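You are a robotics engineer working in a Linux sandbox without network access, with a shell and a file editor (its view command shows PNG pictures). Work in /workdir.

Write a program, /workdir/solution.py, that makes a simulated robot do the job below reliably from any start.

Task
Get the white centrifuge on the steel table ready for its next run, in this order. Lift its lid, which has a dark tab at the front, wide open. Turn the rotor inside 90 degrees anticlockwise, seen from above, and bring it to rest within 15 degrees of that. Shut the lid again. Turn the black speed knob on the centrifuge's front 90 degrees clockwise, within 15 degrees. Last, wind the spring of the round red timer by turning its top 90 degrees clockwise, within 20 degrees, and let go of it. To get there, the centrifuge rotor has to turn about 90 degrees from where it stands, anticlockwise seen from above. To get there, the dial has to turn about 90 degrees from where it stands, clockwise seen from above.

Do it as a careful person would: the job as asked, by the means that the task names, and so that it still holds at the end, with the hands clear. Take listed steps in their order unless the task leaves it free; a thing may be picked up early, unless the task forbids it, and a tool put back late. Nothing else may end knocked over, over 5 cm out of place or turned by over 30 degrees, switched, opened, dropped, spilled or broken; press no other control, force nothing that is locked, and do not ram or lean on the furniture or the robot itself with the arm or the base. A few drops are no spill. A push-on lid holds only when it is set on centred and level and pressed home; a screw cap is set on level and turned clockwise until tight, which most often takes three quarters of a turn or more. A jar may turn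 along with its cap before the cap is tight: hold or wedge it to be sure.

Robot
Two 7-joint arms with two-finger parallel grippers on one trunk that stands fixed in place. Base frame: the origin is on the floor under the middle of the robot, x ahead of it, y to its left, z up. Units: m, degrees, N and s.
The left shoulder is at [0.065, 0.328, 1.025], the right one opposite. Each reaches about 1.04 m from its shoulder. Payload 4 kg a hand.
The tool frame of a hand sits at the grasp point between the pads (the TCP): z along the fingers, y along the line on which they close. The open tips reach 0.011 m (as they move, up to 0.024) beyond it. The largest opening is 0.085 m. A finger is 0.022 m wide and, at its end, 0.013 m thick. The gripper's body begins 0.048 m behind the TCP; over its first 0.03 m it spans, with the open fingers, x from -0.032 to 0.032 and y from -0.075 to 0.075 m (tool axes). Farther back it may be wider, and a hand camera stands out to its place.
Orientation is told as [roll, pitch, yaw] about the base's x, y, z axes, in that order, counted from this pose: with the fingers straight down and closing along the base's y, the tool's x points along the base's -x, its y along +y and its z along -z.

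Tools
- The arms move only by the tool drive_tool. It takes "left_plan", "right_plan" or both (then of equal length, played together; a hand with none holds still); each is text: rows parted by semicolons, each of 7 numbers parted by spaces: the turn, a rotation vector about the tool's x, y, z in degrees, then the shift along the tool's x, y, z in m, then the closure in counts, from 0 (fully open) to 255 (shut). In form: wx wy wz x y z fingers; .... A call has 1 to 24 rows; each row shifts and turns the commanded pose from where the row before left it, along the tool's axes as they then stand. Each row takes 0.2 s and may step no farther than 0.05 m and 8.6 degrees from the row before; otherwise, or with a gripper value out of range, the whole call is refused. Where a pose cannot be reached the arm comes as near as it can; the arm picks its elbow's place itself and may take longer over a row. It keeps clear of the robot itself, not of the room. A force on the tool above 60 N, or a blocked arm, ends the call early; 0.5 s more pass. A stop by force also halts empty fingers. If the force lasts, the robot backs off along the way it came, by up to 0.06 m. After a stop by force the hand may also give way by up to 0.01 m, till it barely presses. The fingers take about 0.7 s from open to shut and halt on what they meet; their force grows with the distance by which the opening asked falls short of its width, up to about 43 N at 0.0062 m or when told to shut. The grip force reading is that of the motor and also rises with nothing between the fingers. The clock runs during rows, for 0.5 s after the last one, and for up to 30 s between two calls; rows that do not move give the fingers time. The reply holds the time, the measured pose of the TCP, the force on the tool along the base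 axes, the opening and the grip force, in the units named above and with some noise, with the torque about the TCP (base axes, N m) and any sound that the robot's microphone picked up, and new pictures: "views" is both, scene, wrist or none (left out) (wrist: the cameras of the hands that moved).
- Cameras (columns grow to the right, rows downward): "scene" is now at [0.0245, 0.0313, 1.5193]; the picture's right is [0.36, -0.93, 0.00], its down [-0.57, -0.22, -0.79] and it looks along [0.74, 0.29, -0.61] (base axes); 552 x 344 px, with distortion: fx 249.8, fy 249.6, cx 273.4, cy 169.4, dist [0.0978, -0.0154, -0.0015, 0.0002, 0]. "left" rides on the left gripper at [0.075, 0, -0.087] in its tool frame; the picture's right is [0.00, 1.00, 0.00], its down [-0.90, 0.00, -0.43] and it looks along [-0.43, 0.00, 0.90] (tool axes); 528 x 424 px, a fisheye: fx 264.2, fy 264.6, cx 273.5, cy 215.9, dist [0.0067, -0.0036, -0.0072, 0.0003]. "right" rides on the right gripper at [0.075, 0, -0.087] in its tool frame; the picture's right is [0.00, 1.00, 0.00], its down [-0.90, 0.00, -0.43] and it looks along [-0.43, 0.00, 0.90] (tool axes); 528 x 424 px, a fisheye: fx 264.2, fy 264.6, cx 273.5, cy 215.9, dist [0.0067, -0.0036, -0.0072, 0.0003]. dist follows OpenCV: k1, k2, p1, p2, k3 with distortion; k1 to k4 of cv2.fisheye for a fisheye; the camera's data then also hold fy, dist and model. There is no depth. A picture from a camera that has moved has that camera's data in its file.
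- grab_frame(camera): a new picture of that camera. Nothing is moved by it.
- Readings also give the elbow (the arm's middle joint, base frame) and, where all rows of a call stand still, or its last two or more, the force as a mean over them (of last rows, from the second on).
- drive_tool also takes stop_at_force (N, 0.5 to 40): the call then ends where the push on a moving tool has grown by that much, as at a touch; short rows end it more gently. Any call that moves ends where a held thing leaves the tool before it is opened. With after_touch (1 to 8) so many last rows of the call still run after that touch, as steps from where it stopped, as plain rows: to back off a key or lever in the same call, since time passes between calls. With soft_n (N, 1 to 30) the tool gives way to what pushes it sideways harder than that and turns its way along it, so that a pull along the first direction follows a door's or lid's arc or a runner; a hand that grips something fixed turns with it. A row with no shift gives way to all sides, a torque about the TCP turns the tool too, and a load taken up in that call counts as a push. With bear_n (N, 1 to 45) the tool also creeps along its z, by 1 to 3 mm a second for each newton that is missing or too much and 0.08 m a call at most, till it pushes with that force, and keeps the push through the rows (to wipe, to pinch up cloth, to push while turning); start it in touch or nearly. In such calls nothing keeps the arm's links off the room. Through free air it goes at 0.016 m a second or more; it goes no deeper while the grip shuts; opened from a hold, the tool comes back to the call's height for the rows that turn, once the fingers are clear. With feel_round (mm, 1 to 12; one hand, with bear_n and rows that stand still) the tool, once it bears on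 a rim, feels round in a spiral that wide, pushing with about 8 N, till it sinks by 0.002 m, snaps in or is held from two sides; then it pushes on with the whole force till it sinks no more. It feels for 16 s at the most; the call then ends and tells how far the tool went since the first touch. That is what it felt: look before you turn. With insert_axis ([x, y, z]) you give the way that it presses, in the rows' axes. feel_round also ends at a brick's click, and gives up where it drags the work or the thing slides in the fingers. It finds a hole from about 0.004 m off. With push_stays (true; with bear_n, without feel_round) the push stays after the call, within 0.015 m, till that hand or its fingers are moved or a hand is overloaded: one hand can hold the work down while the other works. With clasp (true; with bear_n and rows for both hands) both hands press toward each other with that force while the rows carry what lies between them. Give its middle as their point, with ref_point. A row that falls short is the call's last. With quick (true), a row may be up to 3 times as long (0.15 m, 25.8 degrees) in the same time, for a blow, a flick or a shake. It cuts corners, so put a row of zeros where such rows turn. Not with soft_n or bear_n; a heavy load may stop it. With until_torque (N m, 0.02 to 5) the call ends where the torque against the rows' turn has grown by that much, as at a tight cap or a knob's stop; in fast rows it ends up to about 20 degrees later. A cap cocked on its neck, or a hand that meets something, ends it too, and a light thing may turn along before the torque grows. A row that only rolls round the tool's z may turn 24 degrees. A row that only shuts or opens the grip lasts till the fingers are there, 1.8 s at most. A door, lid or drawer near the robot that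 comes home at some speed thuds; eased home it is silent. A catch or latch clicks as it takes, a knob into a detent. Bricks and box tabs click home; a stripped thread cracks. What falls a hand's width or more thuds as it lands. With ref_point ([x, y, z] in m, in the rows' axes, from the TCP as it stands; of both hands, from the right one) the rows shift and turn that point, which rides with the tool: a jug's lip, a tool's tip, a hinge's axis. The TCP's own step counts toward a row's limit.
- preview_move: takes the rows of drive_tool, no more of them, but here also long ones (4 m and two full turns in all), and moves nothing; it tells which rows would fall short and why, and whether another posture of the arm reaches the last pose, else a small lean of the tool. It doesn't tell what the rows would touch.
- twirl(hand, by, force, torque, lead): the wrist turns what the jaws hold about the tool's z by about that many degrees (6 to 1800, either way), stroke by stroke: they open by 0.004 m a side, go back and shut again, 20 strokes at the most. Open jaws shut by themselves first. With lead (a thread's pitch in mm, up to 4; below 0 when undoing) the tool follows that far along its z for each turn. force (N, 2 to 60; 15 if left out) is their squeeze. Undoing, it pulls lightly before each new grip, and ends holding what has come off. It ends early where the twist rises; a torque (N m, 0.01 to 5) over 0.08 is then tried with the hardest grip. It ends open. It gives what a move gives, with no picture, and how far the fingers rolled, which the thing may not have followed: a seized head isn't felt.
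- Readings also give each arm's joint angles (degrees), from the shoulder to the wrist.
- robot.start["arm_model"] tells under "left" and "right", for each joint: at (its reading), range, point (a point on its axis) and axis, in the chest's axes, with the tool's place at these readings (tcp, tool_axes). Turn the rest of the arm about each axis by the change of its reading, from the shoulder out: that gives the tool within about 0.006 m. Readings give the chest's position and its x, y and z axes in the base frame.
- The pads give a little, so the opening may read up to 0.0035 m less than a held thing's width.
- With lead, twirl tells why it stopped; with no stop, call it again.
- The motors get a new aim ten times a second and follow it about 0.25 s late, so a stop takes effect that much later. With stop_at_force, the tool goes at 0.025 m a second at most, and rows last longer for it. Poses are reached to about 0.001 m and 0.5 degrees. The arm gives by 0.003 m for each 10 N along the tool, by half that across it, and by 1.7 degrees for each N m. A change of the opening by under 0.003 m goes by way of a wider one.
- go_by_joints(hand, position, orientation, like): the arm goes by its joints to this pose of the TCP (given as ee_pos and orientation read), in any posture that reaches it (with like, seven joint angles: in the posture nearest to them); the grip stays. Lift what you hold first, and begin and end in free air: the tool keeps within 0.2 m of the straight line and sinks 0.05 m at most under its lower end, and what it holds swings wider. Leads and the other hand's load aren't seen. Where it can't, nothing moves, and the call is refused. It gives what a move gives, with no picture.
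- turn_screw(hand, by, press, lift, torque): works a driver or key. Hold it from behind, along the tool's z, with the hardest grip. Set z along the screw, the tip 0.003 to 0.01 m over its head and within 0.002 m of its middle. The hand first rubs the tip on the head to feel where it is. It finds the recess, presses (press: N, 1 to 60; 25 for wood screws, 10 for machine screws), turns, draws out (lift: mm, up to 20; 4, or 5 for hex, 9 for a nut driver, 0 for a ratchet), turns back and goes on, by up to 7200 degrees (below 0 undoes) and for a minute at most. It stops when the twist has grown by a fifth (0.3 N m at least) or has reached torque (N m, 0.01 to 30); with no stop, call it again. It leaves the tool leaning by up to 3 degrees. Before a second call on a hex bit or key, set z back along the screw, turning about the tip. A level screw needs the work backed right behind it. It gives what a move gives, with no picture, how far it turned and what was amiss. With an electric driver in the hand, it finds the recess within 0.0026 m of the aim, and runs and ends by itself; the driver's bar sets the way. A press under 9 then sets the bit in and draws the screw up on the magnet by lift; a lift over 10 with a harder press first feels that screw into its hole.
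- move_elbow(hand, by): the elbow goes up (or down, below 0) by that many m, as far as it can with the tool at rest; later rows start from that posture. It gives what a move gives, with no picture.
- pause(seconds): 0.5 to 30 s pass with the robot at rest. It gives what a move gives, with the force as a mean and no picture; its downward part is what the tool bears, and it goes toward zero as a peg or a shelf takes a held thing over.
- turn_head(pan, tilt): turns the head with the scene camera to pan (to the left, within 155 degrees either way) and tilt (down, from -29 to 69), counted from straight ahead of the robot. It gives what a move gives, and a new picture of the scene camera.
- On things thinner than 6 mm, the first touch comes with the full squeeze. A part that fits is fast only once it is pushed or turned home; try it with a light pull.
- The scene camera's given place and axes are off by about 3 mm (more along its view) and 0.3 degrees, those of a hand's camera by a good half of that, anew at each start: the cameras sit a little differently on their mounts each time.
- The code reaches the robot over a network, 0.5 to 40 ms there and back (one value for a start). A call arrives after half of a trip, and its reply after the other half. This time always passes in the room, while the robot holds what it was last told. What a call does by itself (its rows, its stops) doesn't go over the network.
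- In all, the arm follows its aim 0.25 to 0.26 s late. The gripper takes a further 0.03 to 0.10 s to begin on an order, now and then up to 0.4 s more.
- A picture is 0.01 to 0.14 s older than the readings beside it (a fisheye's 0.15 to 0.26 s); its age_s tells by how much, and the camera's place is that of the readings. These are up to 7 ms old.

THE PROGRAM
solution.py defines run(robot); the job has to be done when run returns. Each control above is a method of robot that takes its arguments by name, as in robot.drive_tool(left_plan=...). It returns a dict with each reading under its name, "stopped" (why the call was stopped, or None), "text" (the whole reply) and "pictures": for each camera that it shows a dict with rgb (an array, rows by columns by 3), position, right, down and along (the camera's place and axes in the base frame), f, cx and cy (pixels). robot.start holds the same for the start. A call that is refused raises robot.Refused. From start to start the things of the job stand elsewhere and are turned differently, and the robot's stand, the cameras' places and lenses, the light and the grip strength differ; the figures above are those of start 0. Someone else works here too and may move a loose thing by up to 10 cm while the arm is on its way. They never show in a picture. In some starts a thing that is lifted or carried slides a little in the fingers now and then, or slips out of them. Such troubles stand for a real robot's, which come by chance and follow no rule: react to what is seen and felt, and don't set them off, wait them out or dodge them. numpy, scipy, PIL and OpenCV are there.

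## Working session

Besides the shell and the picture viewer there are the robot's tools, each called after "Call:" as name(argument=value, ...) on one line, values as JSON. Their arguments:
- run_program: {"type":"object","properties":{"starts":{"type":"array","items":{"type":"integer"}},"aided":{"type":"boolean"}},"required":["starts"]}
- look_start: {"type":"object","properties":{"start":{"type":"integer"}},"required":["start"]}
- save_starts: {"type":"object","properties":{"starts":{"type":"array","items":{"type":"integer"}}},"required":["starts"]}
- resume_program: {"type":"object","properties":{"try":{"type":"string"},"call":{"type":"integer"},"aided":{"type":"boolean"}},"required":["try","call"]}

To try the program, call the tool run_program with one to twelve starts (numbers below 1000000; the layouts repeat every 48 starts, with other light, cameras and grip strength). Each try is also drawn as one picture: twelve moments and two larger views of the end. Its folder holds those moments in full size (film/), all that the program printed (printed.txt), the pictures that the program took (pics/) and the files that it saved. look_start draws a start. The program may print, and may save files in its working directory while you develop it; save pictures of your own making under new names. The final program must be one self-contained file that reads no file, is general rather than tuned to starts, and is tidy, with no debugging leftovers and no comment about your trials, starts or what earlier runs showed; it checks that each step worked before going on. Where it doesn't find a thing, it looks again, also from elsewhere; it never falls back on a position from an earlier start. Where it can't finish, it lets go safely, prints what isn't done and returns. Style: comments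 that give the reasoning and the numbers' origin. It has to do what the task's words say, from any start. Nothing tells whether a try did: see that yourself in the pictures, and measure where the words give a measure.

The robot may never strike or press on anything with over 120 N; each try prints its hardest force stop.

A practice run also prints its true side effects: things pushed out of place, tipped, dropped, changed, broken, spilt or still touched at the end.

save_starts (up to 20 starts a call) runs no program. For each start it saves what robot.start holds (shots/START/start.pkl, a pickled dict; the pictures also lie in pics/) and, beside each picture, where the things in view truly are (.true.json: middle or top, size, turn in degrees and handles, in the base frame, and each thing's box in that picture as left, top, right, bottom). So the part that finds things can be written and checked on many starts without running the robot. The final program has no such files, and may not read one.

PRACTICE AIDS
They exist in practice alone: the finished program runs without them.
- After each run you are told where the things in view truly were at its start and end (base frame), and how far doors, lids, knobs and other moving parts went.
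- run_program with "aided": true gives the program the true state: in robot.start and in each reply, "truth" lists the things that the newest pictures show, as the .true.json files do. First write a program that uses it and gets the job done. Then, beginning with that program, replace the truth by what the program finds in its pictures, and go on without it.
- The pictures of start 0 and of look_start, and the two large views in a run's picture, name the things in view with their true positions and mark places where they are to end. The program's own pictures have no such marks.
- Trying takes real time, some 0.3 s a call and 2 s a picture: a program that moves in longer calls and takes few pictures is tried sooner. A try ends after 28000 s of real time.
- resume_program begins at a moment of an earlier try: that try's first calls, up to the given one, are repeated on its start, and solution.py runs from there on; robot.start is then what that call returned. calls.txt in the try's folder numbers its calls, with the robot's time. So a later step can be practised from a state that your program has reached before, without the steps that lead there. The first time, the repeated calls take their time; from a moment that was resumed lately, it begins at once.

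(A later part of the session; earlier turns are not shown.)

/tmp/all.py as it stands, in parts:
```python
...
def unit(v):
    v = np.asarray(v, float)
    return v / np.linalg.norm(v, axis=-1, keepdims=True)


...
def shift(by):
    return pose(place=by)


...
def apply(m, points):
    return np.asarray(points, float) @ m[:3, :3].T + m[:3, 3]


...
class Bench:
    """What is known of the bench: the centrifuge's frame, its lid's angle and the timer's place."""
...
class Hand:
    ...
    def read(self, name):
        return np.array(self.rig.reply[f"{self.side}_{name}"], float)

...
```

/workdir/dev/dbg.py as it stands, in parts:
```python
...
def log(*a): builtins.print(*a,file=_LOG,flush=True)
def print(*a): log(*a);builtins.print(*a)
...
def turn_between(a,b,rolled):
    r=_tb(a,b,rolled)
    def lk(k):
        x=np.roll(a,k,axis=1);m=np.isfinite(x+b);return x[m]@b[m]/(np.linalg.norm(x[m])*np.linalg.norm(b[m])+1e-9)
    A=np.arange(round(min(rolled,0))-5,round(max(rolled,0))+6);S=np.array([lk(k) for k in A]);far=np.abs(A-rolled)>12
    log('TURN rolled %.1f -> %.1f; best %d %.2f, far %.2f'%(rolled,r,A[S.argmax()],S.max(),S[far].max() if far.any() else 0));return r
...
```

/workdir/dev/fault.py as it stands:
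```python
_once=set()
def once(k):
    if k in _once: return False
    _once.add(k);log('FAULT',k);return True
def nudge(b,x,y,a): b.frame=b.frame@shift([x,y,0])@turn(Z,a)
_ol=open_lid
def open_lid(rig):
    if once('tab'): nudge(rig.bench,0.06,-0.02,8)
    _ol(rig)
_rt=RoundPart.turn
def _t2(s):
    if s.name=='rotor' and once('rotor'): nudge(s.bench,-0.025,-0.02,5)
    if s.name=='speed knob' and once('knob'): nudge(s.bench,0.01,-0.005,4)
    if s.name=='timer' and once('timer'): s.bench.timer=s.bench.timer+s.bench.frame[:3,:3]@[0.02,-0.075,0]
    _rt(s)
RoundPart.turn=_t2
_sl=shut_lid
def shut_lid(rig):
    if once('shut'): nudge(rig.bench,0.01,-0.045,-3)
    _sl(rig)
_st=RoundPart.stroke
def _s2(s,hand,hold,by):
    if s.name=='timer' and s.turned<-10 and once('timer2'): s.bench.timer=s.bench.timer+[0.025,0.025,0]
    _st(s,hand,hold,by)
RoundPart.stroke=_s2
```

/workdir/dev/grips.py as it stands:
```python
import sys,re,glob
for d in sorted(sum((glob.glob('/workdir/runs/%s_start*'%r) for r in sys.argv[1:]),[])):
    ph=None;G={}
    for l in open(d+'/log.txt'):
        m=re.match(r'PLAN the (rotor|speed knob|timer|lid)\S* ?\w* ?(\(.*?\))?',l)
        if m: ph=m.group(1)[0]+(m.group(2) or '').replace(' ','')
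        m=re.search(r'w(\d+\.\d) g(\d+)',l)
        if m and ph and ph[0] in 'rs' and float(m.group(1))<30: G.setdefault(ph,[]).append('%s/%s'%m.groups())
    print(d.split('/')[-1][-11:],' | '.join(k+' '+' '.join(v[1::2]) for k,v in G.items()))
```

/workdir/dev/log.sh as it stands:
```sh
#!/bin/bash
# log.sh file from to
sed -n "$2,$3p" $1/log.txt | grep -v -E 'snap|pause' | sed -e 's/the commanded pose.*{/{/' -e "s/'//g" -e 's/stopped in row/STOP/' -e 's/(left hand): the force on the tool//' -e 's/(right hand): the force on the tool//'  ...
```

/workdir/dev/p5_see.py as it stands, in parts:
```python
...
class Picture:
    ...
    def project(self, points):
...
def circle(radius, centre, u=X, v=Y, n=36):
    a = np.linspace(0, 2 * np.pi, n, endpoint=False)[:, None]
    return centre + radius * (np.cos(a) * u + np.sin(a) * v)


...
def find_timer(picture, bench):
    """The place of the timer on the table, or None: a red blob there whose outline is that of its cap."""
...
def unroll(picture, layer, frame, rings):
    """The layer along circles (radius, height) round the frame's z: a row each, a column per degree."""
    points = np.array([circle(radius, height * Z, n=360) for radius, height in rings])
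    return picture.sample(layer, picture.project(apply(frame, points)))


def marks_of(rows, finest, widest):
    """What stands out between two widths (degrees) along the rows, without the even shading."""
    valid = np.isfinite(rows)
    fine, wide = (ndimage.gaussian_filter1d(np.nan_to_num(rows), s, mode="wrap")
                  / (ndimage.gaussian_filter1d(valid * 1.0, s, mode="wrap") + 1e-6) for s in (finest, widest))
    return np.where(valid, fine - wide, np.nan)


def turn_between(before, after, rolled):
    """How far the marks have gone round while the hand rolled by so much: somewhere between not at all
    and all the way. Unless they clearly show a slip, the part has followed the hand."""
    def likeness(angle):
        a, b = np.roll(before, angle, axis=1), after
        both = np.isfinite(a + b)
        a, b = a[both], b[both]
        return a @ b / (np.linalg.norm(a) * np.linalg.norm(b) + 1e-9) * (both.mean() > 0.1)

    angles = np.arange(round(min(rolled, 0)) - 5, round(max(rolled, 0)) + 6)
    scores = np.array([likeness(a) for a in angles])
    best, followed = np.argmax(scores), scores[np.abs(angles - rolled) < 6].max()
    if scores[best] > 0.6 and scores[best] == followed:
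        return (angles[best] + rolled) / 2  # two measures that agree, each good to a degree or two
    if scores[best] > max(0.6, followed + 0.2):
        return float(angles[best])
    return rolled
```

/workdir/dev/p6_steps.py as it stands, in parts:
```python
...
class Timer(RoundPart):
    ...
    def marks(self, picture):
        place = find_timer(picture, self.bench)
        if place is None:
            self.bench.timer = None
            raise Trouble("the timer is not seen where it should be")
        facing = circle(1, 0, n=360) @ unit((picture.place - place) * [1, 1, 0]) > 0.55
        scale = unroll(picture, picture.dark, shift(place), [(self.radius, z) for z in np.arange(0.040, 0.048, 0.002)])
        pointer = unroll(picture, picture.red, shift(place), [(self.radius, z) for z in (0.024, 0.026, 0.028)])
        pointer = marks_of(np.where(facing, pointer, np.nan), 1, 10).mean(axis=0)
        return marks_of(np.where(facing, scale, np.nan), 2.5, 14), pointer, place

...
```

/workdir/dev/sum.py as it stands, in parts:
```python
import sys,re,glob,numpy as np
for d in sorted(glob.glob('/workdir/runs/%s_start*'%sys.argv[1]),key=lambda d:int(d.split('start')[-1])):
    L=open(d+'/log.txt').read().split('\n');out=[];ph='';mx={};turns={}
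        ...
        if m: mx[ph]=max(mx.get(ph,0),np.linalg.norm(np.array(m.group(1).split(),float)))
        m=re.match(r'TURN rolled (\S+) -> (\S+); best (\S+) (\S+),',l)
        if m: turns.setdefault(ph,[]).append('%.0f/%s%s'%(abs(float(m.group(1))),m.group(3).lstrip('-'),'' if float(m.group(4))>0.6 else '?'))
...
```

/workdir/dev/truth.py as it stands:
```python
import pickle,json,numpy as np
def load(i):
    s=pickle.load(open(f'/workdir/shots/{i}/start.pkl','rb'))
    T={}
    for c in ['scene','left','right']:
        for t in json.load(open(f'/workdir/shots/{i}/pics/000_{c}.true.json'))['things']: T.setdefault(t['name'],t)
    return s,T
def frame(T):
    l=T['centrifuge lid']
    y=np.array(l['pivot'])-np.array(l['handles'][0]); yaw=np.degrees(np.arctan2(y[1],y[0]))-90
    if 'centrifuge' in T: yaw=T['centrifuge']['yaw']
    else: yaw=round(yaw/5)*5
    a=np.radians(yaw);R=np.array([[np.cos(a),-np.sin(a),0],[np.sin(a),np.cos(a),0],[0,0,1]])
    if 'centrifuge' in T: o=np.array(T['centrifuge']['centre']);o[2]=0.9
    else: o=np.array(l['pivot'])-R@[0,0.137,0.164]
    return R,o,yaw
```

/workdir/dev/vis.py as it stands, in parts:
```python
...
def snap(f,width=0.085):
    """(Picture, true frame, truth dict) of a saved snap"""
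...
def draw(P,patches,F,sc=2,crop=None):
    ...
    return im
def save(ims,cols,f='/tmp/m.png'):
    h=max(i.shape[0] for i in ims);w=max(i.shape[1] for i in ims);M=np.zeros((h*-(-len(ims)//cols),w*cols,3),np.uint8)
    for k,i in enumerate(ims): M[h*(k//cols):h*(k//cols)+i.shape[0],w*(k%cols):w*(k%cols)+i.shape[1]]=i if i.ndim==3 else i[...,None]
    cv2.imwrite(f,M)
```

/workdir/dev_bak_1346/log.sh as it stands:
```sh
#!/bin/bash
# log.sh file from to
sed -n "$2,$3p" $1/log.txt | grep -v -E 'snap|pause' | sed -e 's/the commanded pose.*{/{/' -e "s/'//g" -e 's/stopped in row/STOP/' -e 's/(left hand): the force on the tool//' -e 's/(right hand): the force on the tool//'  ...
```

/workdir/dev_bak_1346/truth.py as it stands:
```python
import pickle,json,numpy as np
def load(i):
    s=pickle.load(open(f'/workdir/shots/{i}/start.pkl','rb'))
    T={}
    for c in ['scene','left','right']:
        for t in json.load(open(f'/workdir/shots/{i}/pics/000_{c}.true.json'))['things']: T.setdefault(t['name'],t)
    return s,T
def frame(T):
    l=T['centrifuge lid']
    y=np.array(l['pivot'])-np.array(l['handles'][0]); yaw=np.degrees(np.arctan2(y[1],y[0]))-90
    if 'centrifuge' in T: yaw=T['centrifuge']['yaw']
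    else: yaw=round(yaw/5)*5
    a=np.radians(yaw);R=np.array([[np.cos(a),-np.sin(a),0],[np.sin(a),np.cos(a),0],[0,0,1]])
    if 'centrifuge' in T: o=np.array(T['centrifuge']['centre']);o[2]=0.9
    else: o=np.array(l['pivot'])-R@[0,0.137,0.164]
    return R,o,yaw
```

```bash
cd /workdir/dev; python3 sum.py 033 | cut -c1-330; python3 grips.py 033; d=../runs/033_start79; a=$(grep -n 'FAULT timer$' $d/log.txt | cut -d: -f1); ./log.sh $d $a 500 150 | grep -v ' go '
```

```text
79
     1N tabR 1N view of the tableR 1N rotorL(12,160,-1) 1N rotorL(12,200,-1) 4N 30/29,30/31,29/32 edgeL 2N knobL(47,8,-1) 1N knobR(53,8,-1) 5N 30/31,30/28,30/27 timerR(45,140,1) 2N timerR(45,160,1) 11N 0/0,31/31,0/5?,32/31,32/32
    FAULT tab
    FOLLOW [-59.4  29.2  -1.9] -7.93 0.03
    While opening the lid: the centrifuge is not where it was seen
    FAULT rotor
    While turning the rotor: the rotor is not seen where it should be
    FOLLOW [26.8 16.4  1.8] -5.18 0.03
    FAULT shut
    FOLLOW [-12.6  46.2  -1.1] 2.68 0.03
    While shutting the lid: the centrifuge has been moved
    FAULT knob
    While turning the speed knob: the speed knob is not seen where it should be
    FOLLOW [-10.5   7.4  -3. ] -3.80 0.012
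    FAULT timer
    FAULT timer2
    While winding the timer: the fingers met something on their way to the timer
82
     2N view of the tableR 2N tabL 2N rotorL(22,180,1) 2N view of the tableL 1N rotorL(22,200,-1) 5N 30/31,30/31,28/28 edgeL 2N knobR(47,0,-1) 1N knobR(47,-8,-1) 5N 30/32,30/29,29/30 timerR(38,200,1) 1N timerR(45,200,1) 10N 0/0,32/32 timerR(38,180,1) 11N 0/3,22/21,22/20,22/22
    FAULT tab
    While opening the lid: no arm has a clear way to the lid's tab
    FOLLOW [-57.   27.2   0.6] -7.84 0.03
    FAULT rotor
    While turning the rotor: the rotor is not seen where it should be
    FOLLOW [31.  19.8  0. ] -4.62 0.03
    FAULT shut
    FOLLOW [-7.5 46.9 -6.4] 3.09 0.03
    While shutting the lid: the centrifuge has been moved
    While shutting the lid: the shut lid's tab is not seen where it should be
    FAULT knob
    While turning the speed knob: the speed knob is not seen where it should be
    FOLLOW [-18.    4.3  -1.2] -4.28 0.012
    FAULT timer
    FAULT timer2
    While winding the timer: the fingers missed the timer
83
     1N tabR 1N view of the tableR 2N tabL 3N rotorL(12,200,-1) 1N view of the tableL 1N rotorL(22,180,1) 4N 30/31,30/30,29/29 edgeL 2N knobR(47,0,-1) 1N knobR(47,-8,-1) 4N 30/32,29/29,30/31 timerR(45,200,1) 10N 0/0,31/30 timerR(38,160,1) 10N 0/5,21/20,22/22,23/22
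    FAULT tab
    FOLLOW [-57.8  28.7   0.6] -8.23 0.03
    While opening the lid: the centrifuge is not where it was seen
    FAULT rotor
    While turning the rotor: the rotor is not seen where it should be
    FOLLOW [27.4 18.  -2.2] -4.89 0.03
    FAULT shut
    FOLLOW [-9.7 44.7 -3. ] 2.96 0.03
    While shutting the lid: the centrifuge has been moved
    FAULT knob
    While turning the speed knob: the speed knob is not seen where it should be
    FOLLOW [-11.7   6.7  -0.4] -4.06 0.012
    FAULT timer
    FAULT timer2
    While winding the timer: the fingers missed the timer
96
     2N tabR 3N view of the tableR 1N rotorL(12,180,-1) 2N rotorL(12,200,-1) 4N 30/29,30/33,28/27 edgeL 2N view of the tableL 1N knobR(62,24,-1) 10N 30/30,30/27 knobR(65,24,-1) 3N 0/0,31/30 timerR(38,160,1) 1N timerR(45,200,1) 10N 0/0,32/32 timerR(45,180,1) 11N 0/3,32/33,32/8?
    FAULT tab
    FOLLOW [-57.   28.3   0.2] -7.91 0.03
    While opening the lid: the centrifuge is not where it was seen
    FAULT rotor
    While turning the rotor: the rotor is not seen where it should be
    FOLLOW [26.8 18.9 -2.7] -4.93 0.03
    FAULT shut
    FOLLOW [-12.7  42.9  -2.6] 2.58 0.03
    While shutting the lid: the centrifuge has been moved
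    FAULT knob
    While turning the speed knob: no arm has a clear way to the speed knob
    FOLLOW [-8.7 11.  -2.5] -3.50 0.012
    While turning the speed knob: the fingers met something on their way to the speed knob
    FAULT timer
    FAULT timer2
    While winding the timer: the fingers missed the timer
121
     1N tabR 1N view of the tableR 2N rotorR(12,340,-1) 1N rotorR(0,340,-1) 8N 30/28,31/31,31/38,6/6 edgeL 2N knobR(62,-24,-1) 5N 30/29,30/28,31/27 timerR(38,180,1) 12N 0/5,21/21,22/21,22/21 timerR(38,200,1) 9N 0/0,32/33
    FAULT tab
    FOLLOW [-59.   26.3   1.2] -8.73 0.03
    While opening the lid: the centrifuge is not where it was seen
    FAULT rotor
    While turning the rotor: the rotor is not seen where it should be
    FOLLOW [24.8 16.5  2. ] -4.83 0.03
    FAULT shut
    FOLLOW [-10.9  46.2  -1.5] 3.13 0.03
    While shutting the lid: the centrifuge has been moved
    FAULT knob
    While turning the speed knob: the speed knob is not seen where it should be
    FOLLOW [-9.4  5.   1.2] -4.47 0.012
    FAULT timer
    FAULT timer2
    While winding the timer: the fingers missed the timer
33_start121 r(0,340,-1) 26.3/38 24.4/39 24.9/41 25.7/37 | s(62,-24,-1) 23.3/43 23.6/42 23.2/42
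033_start79 r(12,200,-1) 24.3/26 24.4/26 24.8/26 | s(53,8,-1) 23.9/26 23.2/26 23.7/26
033_start82 r(22,200,-1) 23.8/19 25.9/23 26.0/22 | s(47,-8,-1) 23.4/20 23.5/20 23.0/20
033_start83 r(22,180,1) 24.4/34 24.7/34 24.9/34 | s(47,-8,-1) 22.9/29 23.1/29 23.4/29
033_start96 r(12,200,-1) 25.1/35 24.7/35 24.9/35 | s(62,24,-1) 23.6/35 23.5/36 | s(65,24,-1) 23.9/36
FAULT timer
#207 preview every row is in reach
#208 dr r t290 [ 235.7 -312.7  110.5] F [ 1.   0.9 -0.4] M [ 0.04 -0.01 -0.01] w39.8 g0 [-3, 33, -53, 101, 76, 77, 62]  
PLAN the timer right (45, 140, 1) 211 options 0.4s cost 0.2
#209 dr r t291 [ 235.4 -312.6  110.1] F [ 0.7  0.1 -0.2] M [0.01 0.03 0.02] w84.9 g0 [-2, 34, -53, 101, 76, 78, 61]  
#213 preview every row is in reach
#214 dr r t295 [ 222.3 -256.5  111.3] F [-0.4  1.1 -0.3] M [ 0.01 -0.01 -0.02] w84.9 g0 [-9, 36, -62, 103, 84, 68, 73]  
PLAN the timer right (45, 160, 1) 193 options 0.2s cost 0.2
TURN rolled 0.0 -> 0.0; best 0 0.97, far 0.00
TURN timer 0.0 pointer 0.003 0.005
#217 dr r t297 [ 245.7 -254.4   89.8] F [-0.4 -0.4 -1.5] M [-0.    0.03 -0.02] w84.9 g0 [-22, 36, -65, 111, 94, 51, 82]  
#218 dr r t299 [ 267.8 -236.    61.1] F [-0.5 -0.2 -0.5] M [ 0.01  0.02 -0.02] w84.9 g0 [-20, 42, -62, 108, 99, 51, 81]  
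#219 dr r t301 [ 268.  -236.    61.4] F [ 1.  -0.3  0.4] M [0.04 0.02 0.01] w62.0 g22 [-20, 42, -62, 108, 99, 51, 81]  
#220 dr r t304 [ 266.4 -232.4   61.4] F [ 0.6 -2.8  9.5] M [-0.17 -0.07  0.02] w62.0 g22 [1, 46, -52, 91, 86, 77, 64]  
#221 dr r t306 [ 266.1 -232.4   61.5] F [-0.4  0.1 -0.3] M [-0.01  0.02 -0.01] w84.8 g0 [1, 46, -52, 91, 86, 77, 64]  
#222 dr r t307 [ 237.7 -237.4   81.9] F [ 0.5 -0.6 -0.2] M [0.01 0.   0.  ] w84.8 g0 [3, 44, -53, 91, 82, 80, 64]  
#223 dr r t308 [ 221.6 -254.3  111.2] F [ 0.8 -0.8  0. ] M [ 0.   -0.01 -0.04] w84.8 g0 [-9, 35, -61, 104, 85, 67, 73]  
TURN rolled -31.2 -> -31.1; best -31 0.78, far 0.21
TURN timer -31.1 pointer 0.005 0.004
FAULT timer2
#226 dr r t310 [ 246.1 -216.5   90.1] F [0.2 0.1 0.2] M [ 0.02  0.04 -0.01] w84.8 g0 [-16, 39, -62, 104, 93, 53, 85]  
#227 dr r t312 [ 261.3 -202.5   75.6] F [-0.3 -0.1  1.3] M [-0.04 -0.04  0.01] w85.4 g0 [-15, 42, -60, 102, 96, 54, 84]  STOP 2  changed by as much as
#228 dr r t313 [ 261.5 -202.7   75.6] F [0.6 0.4 1.2] M [-0.01 -0.03  0.03] w85.4 g0 [-15, 42, -60, 102, 96, 53, 84]  
#229 dr r t314 [ 239.  -222.6  103.1] F [-0.3  0.7 -0.5] M [ 0.01 -0.02  0.01] w84.7 g0 [-17, 37, -63, 105, 92, 54, 85]  
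#230 dr r t315 [ 221.3 -217.6  111.1] F [-0.8  0.2 -0.2] M [-0.01 -0.04 -0.04] w84.7 g0 [-4, 39, -59, 97, 85, 70, 76]  
While winding the timer: the fingers met something on their way to the timer
#231 turn_head {pan: 6.543088703656309, tilt: 34.334389906803416} 
follow [ 1.9 -0.1  0.1] 0.08 0.03
#238 preview every row is in reach
#239 dr r t324 [  25.1 -236.   266.6] F [-0.4 -0.1 -0.1] M [ 0.01  0.04 -0.02] w84.7 g0 [-33, 28, -88, 85, 23, 58, 9]  
PLAN a view of the table right [array([-0.15,  0.55, -0.82]), array([-0.15,  0.55, -0.82])] 15 options 0.1s cost 0.0
#240 dr r t324 [  25.1 -236.   266.6] F [-0.4 -0.1 -0.3] M [-0.    0.01 -0.03] w84.7 g0 [-33, 28, -88, 85, 23, 58, 9]  
follow [ 0.4 -0.4 -3.1] 0.17 0.012
#245 preview every row is in reach
#246 dr r t332 [ 220.5 -254.6  111.6] F [-0.   0.1  0.5] M [ 0.03 -0.01  0.05] w84.7 g0 [-12, 40, -69, 103, 88, 75, 72]  
PLAN the timer right (45, 160, 1) 190 options 0.5s cost 0.2
TURN rolled 0.0 -> 0.0; best -5 -0.04, far 0.00
TURN timer 0.0 pointer 0.004 0.004
#249 dr r t334 [ 245.9 -253.6   89.5] F [ 0.  -0.6 -0.3] M [ 0.04 -0.01  0.03] w84.7 g0 [-25, 42, -74, 110, 97, 60, 83]  
#250 dr r t337 [ 267.6 -234.    61.5] F [ 0.3  0.6 -0.2] M [-0.06 -0.04 -0.01] w84.7 g0 [-23, 47, -70, 108, 102, 59, 82]  
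#251 dr r t338 [ 268.2 -234.5   61.9] F [0.4 0.4 0. ] M [ 0.01 -0.02  0.02] w61.5 g22 [-23, 47, -70, 108, 102, 58, 82]  
#252 dr r t342 [ 267.2 -231.6   61.7] F [-0.4 -1.7 11. ] M [-0.19 -0.08  0.04] w61.5 g21 [-2, 50, -59, 91, 90, 82, 64]  
#253 dr r t344 [ 267.  -231.8   61.8] F [ 0.3 -0.6 -0.3] M [ 0.01  0.01 -0.02] w84.8 g0 [-2, 49, -58, 91, 90, 82, 64]  
#254 dr r t344 [ 237.4 -236.    82.4] F [-0.2  0.4  1.2] M [0. 0. 0.] w84.8 g0 [0, 47, -60, 91, 86, 84, 64]  
#255 dr r t346 [ 222.2 -254.3  111.6] F [ 0.1  0.7 -0.4] M [-0.01 -0.    0.02] w84.8 g0 [-11, 40, -68, 103, 88, 74, 72]  
TURN rolled -31.6 -> -31.3; best -31 0.87, far 0.13
TURN timer -31.3 pointer 0.004 0.005
#258 dr r t348 [ 247.8 -252.2   89.9] F [-0.4 -0.1  0.1] M [-0.01  0.04  0.03] w84.8 g0 [-25, 42, -73, 110, 97, 59, 83]  
#259 dr r t350 [ 269.3 -233.2   62.1] F [0.8 1.3 0.1] M [-0.06 -0.    0.  ] w85.2 g0 [-22, 46, -68, 107, 101, 58, 82]  
#260 dr r t352 [ 269.7 -233.5   62. ] F [0.1 0.  0.3] M [-0.03 -0.    0.06] w61.2 g21 [-22, 46, -68, 108, 102, 58, 82]  
#261 dr r t355 [ 268.6 -231.    61.8] F [ 0.2 -2.8 10.2] M [-0.3  -0.05  0.03] w61.2 g21 [-1, 49, -57, 90, 89, 82, 64]  
#262 dr r t357 [ 268.5 -231.    61.8] F [-0.1  0.4  0.7] M [-0.02  0.02  0.  ] w85.1 g0 [-1, 49, -57, 90, 89, 82, 64]  
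#263 dr r t358 [ 239.5 -234.4   83. ] F [-1.1  0.5  0.3] M [-0.01  0.05  0.  ] w85.1 g0 [1, 46, -59, 91, 86, 84, 64]  
#264 dr r t359 [ 221.9 -253.8  110.4] F [-0.6  0.3  0.4] M [-0.04  0.01  0.04] w85.1 g0 [-11, 39, -67, 103, 88, 73, 72]  
TURN rolled -31.8 -> -31.9; best -32 0.75, far 0.25
TURN timer -31.9 pointer 0.005 0.004
Done: rotor 92 degrees anticlockwise, speed knob 88 and timer 94 degrees clockwise, lid shut.
```

```bash
cd /workdir/dev; cat > /tmp/t1.py <<'E'
exec(open('/workdir/dev/vis.py').read())
ims=[];crops=[]
for d in ('033_start79','033_start96','032_start53'):
  for f in sorted(glob.glob('/workdir/runs/%s/s*.pkl'%d)):
    P,F,T=snap(f)
    if not P.fisheye: continue
    p=find_timer(P,Bench(F))
    if p is None or np.linalg.norm(p-P.place)>0.23 or unit(p-P.place)@P.axes[2]<0.93: continue
    rings=[(0.031,z) for z in np.arange(0.056,0.016,-0.0006)]
    pts=P.project(apply(shift(p),np.array([circle(r,z*Z,n=720) for r,z in rings]))).astype(np.float32)
    im=cv2.remap(P.d['rgb'][...,::-1],pts[...,0],pts[...,1],cv2.INTER_CUBIC)
    a=np.degrees(np.arctan2(*(P.place-p)[1::-1]));c=int(round(a/10)*20)
    if d+'c' not in globals(): globals()[d+'c']=c
    im=np.roll(im,360-globals()[d+'c'],axis=1)[:,180:540];cv2.putText(im,f[-18:-4],(2,12),0,0.4,(255,255,255));ims.append(cv2.resize(im,None,fx=1.4,fy=1.4))
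    last=draw(P,[],F,3,None);q=(P.project(p+0.04*Z)*3).astype(int);last=cv2.getRectSubPix(last,(500,400),(float(q[0]),float(q[1])))
  crops.append(last)
save(ims,3,'/tmp/a.png');a=cv2.imread('/tmp/a.png');b=np.hstack(crops);b=cv2.copyMakeBorder(b,0,0,0,a.shape[1]-b.shape[1],0);cv2.imwrite('/tmp/m.png',np.vstack([a,b]))
E
python3 /tmp/t1.py
```

```text
(no output)
```

View /tmp/m.png

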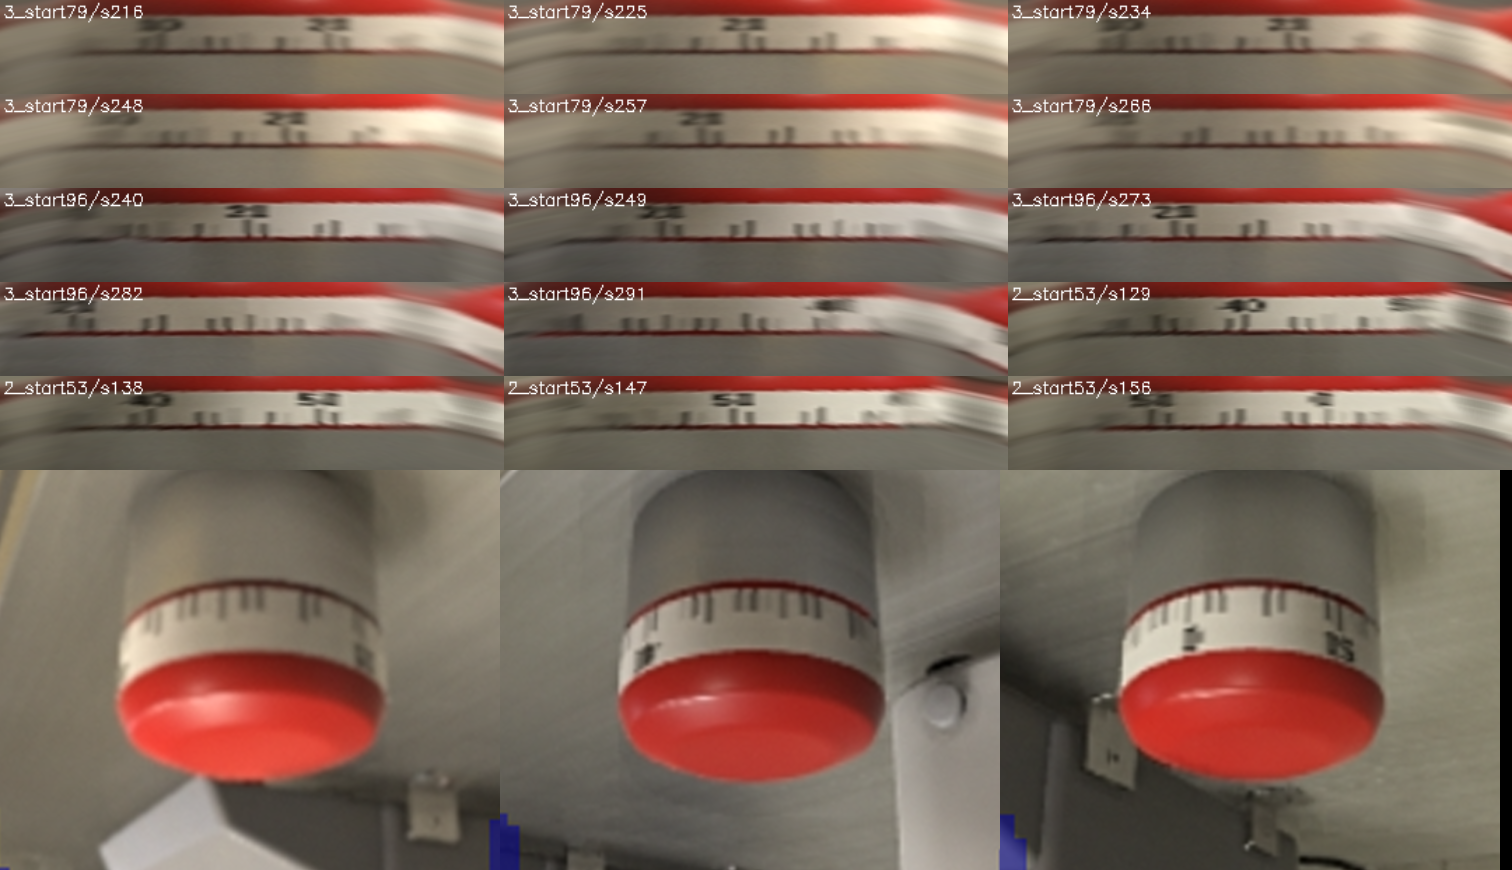

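```bash
cd /workdir/dev; cat > /tmp/t2.py <<'E'
exec(open('/workdir/dev/vis.py').read())
D=[]
for d in sorted(sum((glob.glob('/workdir/runs/%s_start*'%r) for r in ('027','028','029','032','033')),[])):
    L=open(d+'/log.txt').read().split('\n');last=None;cur=None;ph=False
    for i,l in enumerate(L):
        if l.startswith('PLAN the timer'): ph=True
        m=re.match(r'#(\d+) snap (left|right)',l)
        if m and ph and L[i-1].find('pause')>0:
            P,F,T=snap(d+'/s%03d.pkl'%int(m.group(1)));p=find_timer(P,Bench(F))
            if p is None or np.linalg.norm(p-P.place)>0.23: continue
            last,cur=cur,(P,p)
        m=re.match(r'TURN rolled (\S+)',l)
        if m and i+1<len(L) and L[i+1].startswith('TURN timer') and last and abs(float(m.group(1)))>5: D.append((d[-12:],last,cur,float(m.group(1))))
print(len(D))
def marks(P,p,zs,fine,wide,face):
    facing=circle(1,0,n=360)@unit((P.place-p)*[1,1,0])>face
    return marks_of(np.where(facing,unroll(P,P.dark,shift(p),[(0.031,z) for z in zs]),np.nan),fine,wide)
def lk(a,b,k):
    x=np.roll(a,k,axis=1);m=np.isfinite(x+b);return x[m]@b[m]/(np.linalg.norm(x[m])*np.linalg.norm(b[m])+1e-9)*(m.mean()>0.1)
A=np.arange(-42,12)
for zs,fine,wide,face in [((0.040,0.048,0.002),2.5,14,0.55),((0.040,0.048,0.001),1.5,6,0.55),((0.039,0.049,0.001),1,4,0.55),((0.039,0.049,0.001),1.5,6,0.65),((0.039,0.049,0.001),1.5,10,0.65),((0.038,0.049,0.001),1.5,6,0.55),((0.040,0.049,0.001),2,8,0.6),((0.040,0.049,0.001),1,6,0.6),((0.040,0.043,0.001),1,6,0.6)]:
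    R=[]
    for n,a,b,r in D:
        x,y=(marks(*v,np.arange(*zs),fine,wide,face) for v in (a,b));S=np.array([lk(x,y,k) for k in A]);near=np.abs(A-r)<6
        R.append((S[near].max(),S[np.abs(A-r)>=8].max(),A[near][S[near].argmax()]-r))
    R=np.array(R);print(zs,fine,wide,face,'true',np.percentile(R[:,0],[0,5,25,50]).round(2),'far',np.percentile(R[:,1],[50,95,100]).round(2),'margin',np.sort(R[:,0]-R[:,1])[:4].round(2),'err %.1f %.1f'%(R[:,2].mean(),R[:,2].std()))
E
python3 /tmp/t2.py
```

```text
126
(0.04, 0.048, 0.002) 2.5 14 0.55 true [0.28 0.59 0.84 0.88] far [0.15 0.35 0.49] margin [-0.08  0.09  0.11  0.21] err -0.2 1.1
(0.04, 0.048, 0.001) 1.5 6 0.55 true [0.42 0.73 0.84 0.89] far [0.12 0.21 0.31] margin [0.16 0.45 0.47 0.47] err -0.3 1.0
(0.039, 0.049, 0.001) 1 4 0.55 true [0.49 0.61 0.78 0.85] far [0.13 0.23 0.28] margin [0.31 0.34 0.34 0.38] err -0.2 1.0
(0.039, 0.049, 0.001) 1.5 6 0.65 true [0.56 0.76 0.87 0.9 ] far [0.14 0.26 0.29] margin [0.37 0.4  0.41 0.51] err -0.2 1.0
(0.039, 0.049, 0.001) 1.5 10 0.65 true [0.65 0.7  0.85 0.91] far [0.15 0.26 0.4 ] margin [0.27 0.28 0.36 0.44] err -0.2 1.0
(0.038, 0.049, 0.001) 1.5 6 0.55 true [0.57 0.75 0.84 0.88] far [0.17 0.27 0.35] margin [0.34 0.37 0.42 0.43] err -0.2 1.0
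(0.04, 0.049, 0.001) 2 8 0.6 true [0.6  0.75 0.87 0.91] far [0.16 0.25 0.41] margin [0.28 0.44 0.47 0.49] err -0.2 1.0
(0.04, 0.049, 0.001) 1 6 0.6 true [0.63 0.71 0.84 0.89] far [0.1  0.2  0.34] margin [0.42 0.43 0.47 0.49] err -0.3 1.0
(0.04, 0.043, 0.001) 1 6 0.6 true [0.63 0.76 0.83 0.86] far [0.31 0.45 0.53] margin [0.15 0.24 0.3  0.3 ] err -0.2 1.0
```

```bash
cd /workdir/dev; python3 - <<'E'
def sub(f,a,b):
    s=open(f).read();assert s.count(a)==1,(f,a,s.count(a));open(f,'w').write(s.replace(a,b))
sub('p5_see.py','''    """How far the marks have gone round while the hand rolled by so much: somewhere between not at all
    and all the way. Unless they clearly show a slip, the part has followed the hand."""''','''    """How far the marks have gone round while the hand rolled by so much. Unless they clearly show a
    slip or a knock, the part has followed the hand. Like marks correlate by over 0.6, others under 0.4."""''')
sub('p5_see.py','''    angles = np.arange(round(min(rolled, 0)) - 5, round(max(rolled, 0)) + 6)
''','''    angles = round(rolled / 2) + np.arange(-26, 27)  # under the 60 degrees between the timer's numerals
''')
sub('p5_see.py','if scores[best] > 0.6 and','if scores[best] > 0.55 and')
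sub('p5_see.py','max(0.6, followed + 0.2)','max(0.55, followed + 0.2)')
sub('p6_steps.py','[1, 1, 0]) > 0.55','[1, 1, 0]) > 0.6')
sub('p6_steps.py','np.arange(0.040, 0.048, 0.002)','np.linspace(0.040, 0.048, 9)')
sub('p6_steps.py','np.nan), 2.5, 14), pointer','np.nan), 1, 6), pointer')
sub('dbg.py','A=np.arange(round(min(rolled,0))-5,round(max(rolled,0))+6)','A=round(rolled/2)+np.arange(-26,27)')
E
d=../runs/033_start121; a=$(grep -n 'PLAN the rotor' $d/log.txt | tail -1| cut -d: -f1); ./log.sh $d $a $((a+45)) 150 | grep -v ' go '; d=../runs/033_start82;  a=$(grep -n "PLAN the lid's edge" $d/log.txt | tail -1| cut -d: -f1); sed -n "$a,$((a+22))p" $d/log.txt | cut -c1-150
```

```text
PLAN the rotor right (0, 340, -1) 120 options 1.4s cost 0.0
#67 dr r t91 [ -0.1  -0.1 224.4] F [-0.1  0.8  0.3] M [ 0.02 -0.01  0.  ] w44.8 g0 [-7, 26, 1, 59, 0, 95, 78]  
follow [-0.2  1.2  2. ] -0.07 0.012
#70 dr r t93 [ -0.6   0.3 183.8] F [ 0.6 -0.2 -0.1] M [0.01 0.01 0.  ] w44.8 g0 [-6, 26, 4, 66, -2, 88, 64]  
#71 dr r t95 [ -1.   -0.7 143.1] F [ 0.2 -0.4  0.5] M [-0.01 -0.02 -0.01] w44.8 g0 [-6, 26, 4, 73, -2, 81, 64]  
#72 dr r t96 [  1.5   2.  143.6] F [4.6 6.4 0.1] M [ 0.08 -0.01  0.  ] w26.3 g39 [-6, 26, 4, 73, -2, 81, 64]  
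#73 dr r t99 [  1.4   1.7 143.9] F [1.4 3.  0.3] M [ 0.17 -0.12  0.  ] w26.3 g38 [-10, 26, -3, 73, 1, 81, 92]  
#74 dr r t100 [ -0.    0.1 144. ] F [ 0.  -0.2 -0.3] M [-0.01  0.01  0.  ] w44.8 g0 [-10, 26, -3, 73, 1, 81, 92]  
#75 dr r t101 [  1.1   0.  184. ] F [0.1 0.5 0.4] M [-0.02  0.01  0.05] w44.8 g0 [-10, 25, -3, 67, 1, 88, 92]  
#76 dr r t102 [ -0.6   0.1 224.9] F [-0.3  0.8 -0.3] M [-0.05  0.04 -0.06] w44.8 g0 [-8, 26, 0, 58, 0, 96, 78]  
follow [-0.2  1.3  2.2] -0.07 0.012
TURN rolled 30.0 -> 28.0; best 28 1.00, phase -16.9
#79 dr r t104 [ -0.4   0.  185.1] F [ 1.  -0.4  0. ] M [-0.04 -0.04 -0.03] w44.8 g0 [-6, 26, 3, 66, -1, 89, 63]  
#80 dr r t107 [ -1.1   0.6 146.2] F [ 0.4 -1.2  0.3] M [ 0.01 -0.01  0.  ] w44.8 g0 [-5, 26, 4, 72, -2, 82, 64]  
#81 dr r t108 [  0.4   2.8 146.8] F [2.1 5.2 0.5] M [ 0.1  -0.05 -0.01] w25.3 g42 [-5, 26, 5, 72, -2, 82, 64]  
#82 dr r t111 [  0.1   1.7 147.6] F [0.5 2.  2.5] M [ 0.13 -0.05  0.06] w24.4 g39 [-9, 26, -2, 72, 1, 82, 92]  
#83 dr r t112 [ -0.7  -0.1 145.5] F [-0.3 -0.4  0.3] M [-0.01  0.01  0.03] w44.7 g0 [-9, 26, -2, 72, 1, 82, 92]  
#84 dr r t113 [ -0.8   0.  185.1] F [ 0.2 -0.4  0.2] M [-0.01 -0.02  0.01] w44.7 g0 [-9, 26, -2, 66, 1, 88, 92]  
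#85 dr r t114 [ -0.    0.4 226. ] F [ 0.  -0.7 -0.3] M [0.01 0.01 0.02] w44.7 g0 [-8, 26, 0, 58, 0, 96, 78]  
follow [-0.2  1.3  2.1] -0.09 0.012
TURN rolled 31.2 -> 30.6; best 31 1.00, phase 13.8
#88 dr r t116 [ -0.   -0.1 184.9] F [ 0.7 -0.1 -1.3] M [-0.    0.01  0.01] w44.7 g0 [-6, 26, 3, 66, -1, 88, 64]  
#89 dr r t118 [ -0.4   0.3 144.8] F [-0.8  0.3  0.5] M [-0.01 -0.04  0.01] w44.7 g0 [-6, 26, 3, 73, -1, 81, 63]  
#90 dr r t120 [  1.    2.2 145.5] F [1.1 4.2 0.7] M [ 0.05 -0.03  0.  ] w25.5 g36 [-6, 26, 3, 73, -1, 81, 63]  
#91 dr r t122 [  0.9   1.7 146.7] F [1.6 2.5 2.3] M [ 0.02 -0.05  0.02] w24.9 g41 [-10, 26, -4, 73, 2, 81, 92]  
#92 dr r t124 [  0.8   1.8 147. ] F [-0.5  0.9 -0.4] M [-0.02  0.04  0.  ] w45.5 g0 [-10, 26, -4, 73, 2, 81, 92]  
#93 dr r t125 [ -1.1  -1.  184.9] F [ 0.3  0.6 -0.1] M [0.01 0.02 0.03] w45.5 g0 [-10, 26, -4, 66, 2, 88, 92]  
#94 dr r t126 [  1.5   0.7 225.3] F [-0.1  0.2 -0.9] M [ 0.01 -0.01  0.02] w45.5 g0 [-9, 26, -1, 58, 0, 96, 78]  
follow [-0.3  1.1  2.1] -0.09 0.012
TURN rolled 31.4 -> 38.2; best 38 1.00, phase 6.9
#97 dr r t128 [  1.5   1.  183.9] F [ 0.2 -0.1  0.3] M [ 0.04  0.   -0.01] w45.5 g0 [-9, 26, -2, 66, 1, 88, 81]  
#98 dr r t130 [  0.8   0.9 143.9] F [-0.2 -0.7  0.2] M [0.04 0.02 0.02] w45.5 g0 [-9, 26, -2, 73, 1, 81, 81]  
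#99 dr r t131 [  1.3   1.8 144.9] F [1.1 2.1 0.6] M [ 0.06 -0.04  0.  ] w25.9 g38 [-9, 26, -2, 73, 1, 81, 81]  
#100 dr r t133 [  1.4   1.9 145.3] F [1.5 1.9 2.2] M [ 0.01 -0.04  0.  ] w25.7 g37 [-9, 26, -1, 73, 0, 81, 75]  
#101 dr r t134 [  0.2   1.  144.3] F [-0.   0.9  1. ] M [-0.01  0.01  0.02] w45.6 g0 [-9, 26, -1, 73, 0, 81, 75]  
#102 dr r t135 [ -0.4   0.1 185.4] F [ 0.1  0.2 -0.6] M [0.01 0.   0.03] w45.6 g0 [-9, 26, -1, 66, 0, 88, 75]  
#103 dr r t136 [ -0.8   0.6 224.5] F [-0.8  0.1 -0.6] M [-0.    0.02  0.  ] w45.6 g0 [-8, 26, -1, 59, 1, 96, 77]  
PLAN the lid's edge left [array([ 0.93,  0.3 , -0.21]), array([ 0.  ,  0.98, -0.21])] 540 options 2.5s cost 0.2
#130 dr l t190 [-195.3  169.   428. ] F [ 0.5 -0.5  0.2] M [-0.03  0.01  0.01] w65.2 g0 [-5, 24, 41, 74, 86, -71, -96]  
#131 pause {'seconds': 0.5} 
#132 snap left 
#133 snap scene 
follow [-5.5 -4.1 -1.2] 1.20 0.03
#134 dr l t192 [-148.   184.8  417. ] F [0.1 0.4 0.5] M [-0.01  0.   -0.02] w65.2 g0 [-4, 28, 40, 69, 85, -67, -97]  
#135 dr l t194 [-111.4  196.7  408.7] F [0.4 0.6 0.2] M [ 0.02 -0.02 -0.04] w65.2 g0 [-2, 32, 39, 65, 84, -64, -99]  
#136 dr l t203 [-77.1 -45.5 391.4] F [ 0.4 -2.1 -0.3] M [-0.02  0.02 -0.01] w65.6 g1 [-13, 16, -58, 95, 98, 58, -35]  
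#137 dr l t208 [  -0.5 -157.1  214.8] F [ 0.1 -1.6 -1.6] M [-0.02 -0.02 -0.02] w65.6 g1 [42, 51, -24, 64, 91, 104, -26]  
#138 dr l t212 [   0.4 -159.4  195.5] F [-0.1  0.5  0.1] M [-0.01  0.01 -0.02] w65.4 g0 [42, 52, -24, 65, 91, 103, -28]  
#139 dr l t214 [  -0.2 -247.   213.3] F [ 0.   1.  -0.2] M [-0.01 -0.01  0.03] w65.4 g0 [55, 52, -12, 59, 81, 106, -25]  
#140 dr l t215 [  -0.2 -246.9  213.3] F [-0.6 -0.2 -0.7] M [-0.02  0.02  0.02] w85.0 g0 [55, 52, -12, 59, 81, 106, -25]  
#141 pause {'seconds': 0.5} 
#142 snap left 
While shutting the lid: the shut lid's tab is not seen where it should be
#143 turn_head {'pan': 7.075920055075005, 'tilt': 31.276710003466857} 
#144 pause {'seconds': 0.5} 
#145 snap left 
#146 snap right 
#147 snap scene 
follow [-7.5 -2.1  1.5] -1.35 0.03
#148 go l t221 [  -6.9 -255.   216. ] F [ 0.7  0.7 -0.2] M [-0.04  0.02 -0.01] w85.0 g0 [55, 46, -14, 66, 78, 101, -55] dq0 
```

```bash
cd /workdir/dev && ls -la && cat mk.sh && wc -l p*.py dbg.py fault.py && ls ../runs | tail -5
```

```text
total 212
drwxr-xr-x 2 agent agent  4096 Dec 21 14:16 .
drwxr-xr-x 8 agent agent  4096 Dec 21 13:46 ..
-rw-r--r-- 1 agent agent  1293 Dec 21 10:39 cam.py
-rw-r--r-- 1 agent agent  1110 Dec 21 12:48 cover.py
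-rw-r--r-- 1 agent agent  4317 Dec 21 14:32 dbg.py
-rw-r--r-- 1 agent agent   186 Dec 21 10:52 dry.py
-rw-r--r-- 1 agent agent  1032 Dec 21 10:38 e1.py
-rw-r--r-- 1 agent agent  1839 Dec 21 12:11 e10.py
-rw-r--r-- 1 agent agent   271 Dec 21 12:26 e11.py
-rw-r--r-- 1 agent agent  1954 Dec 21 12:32 e12.py
-rw-r--r-- 1 agent agent   396 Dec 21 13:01 e13.py
-rw-r--r-- 1 agent agent   769 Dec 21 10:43 e2.py
-rw-r--r-- 1 agent agent  1469 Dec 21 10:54 e3.py
-rw-r--r-- 1 agent agent  1545 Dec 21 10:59 e4.py
-rw-r--r-- 1 agent agent  3619 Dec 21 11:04 e5.py
-rw-r--r-- 1 agent agent  1216 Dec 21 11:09 e6.py
-rw-r--r-- 1 agent agent  1783 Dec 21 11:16 e7.py
-rw-r--r-- 1 agent agent   480 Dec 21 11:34 e8.py
-rw-r--r-- 1 agent agent  1105 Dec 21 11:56 e9.py
-rw-r--r-- 1 agent agent   865 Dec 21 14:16 fault.py
-rw-r--r-- 1 agent agent   553 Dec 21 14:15 grips.py
-rw-r--r-- 1 agent agent  4024 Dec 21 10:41 lib0.py
-rwxr-xr-x 1 agent agent   274 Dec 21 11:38 log.sh
-rwxr-xr-x 1 agent agent    73 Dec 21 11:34 mk.sh
-rw-r--r-- 1 agent agent  2020 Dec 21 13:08 mock.py
-rw-r--r-- 1 agent agent   659 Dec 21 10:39 mont.py
-rw-r--r-- 1 agent agent  4571 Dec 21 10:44 old_room.py
-rw-r--r-- 1 agent agent  2061 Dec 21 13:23 p1_geom.py
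-rw-r--r-- 1 agent agent  6899 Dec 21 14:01 p2_model.py
-rw-r--r-- 1 agent agent  3175 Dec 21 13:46 p3_arm.py
-rw-r--r-- 1 agent agent 15530 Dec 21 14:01 p4_move.py
-rw-r--r-- 1 agent agent 14661 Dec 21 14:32 p5_see.py
-rw-r--r-- 1 agent agent 18205 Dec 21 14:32 p6_steps.py
-rw-r--r-- 1 agent agent  7623 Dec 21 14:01 p7_job.py
-rw-r--r-- 1 agent agent  1526 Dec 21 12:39 stub.py
-rw-r--r-- 1 agent agent  1302 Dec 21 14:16 sum.py
-rw-r--r-- 1 agent agent  1617 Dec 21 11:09 t5.py
-rw-r--r-- 1 agent agent   738 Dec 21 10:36 truth.py
-rw-r--r-- 1 agent agent  2713 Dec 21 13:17 vis.py
#!/bin/bash
cd /workdir/dev; cat p[0-9]*_*.py dbg.py $@ > ../solution.py
   75 p1_geom.py
  134 p2_model.py
   56 p3_arm.py
  302 p4_move.py
  258 p5_see.py
  352 p6_steps.py
  192 p7_job.py
   71 dbg.py
   25 fault.py
 1465 total
033_start121
033_start79
033_start82
033_start83
033_start96
```

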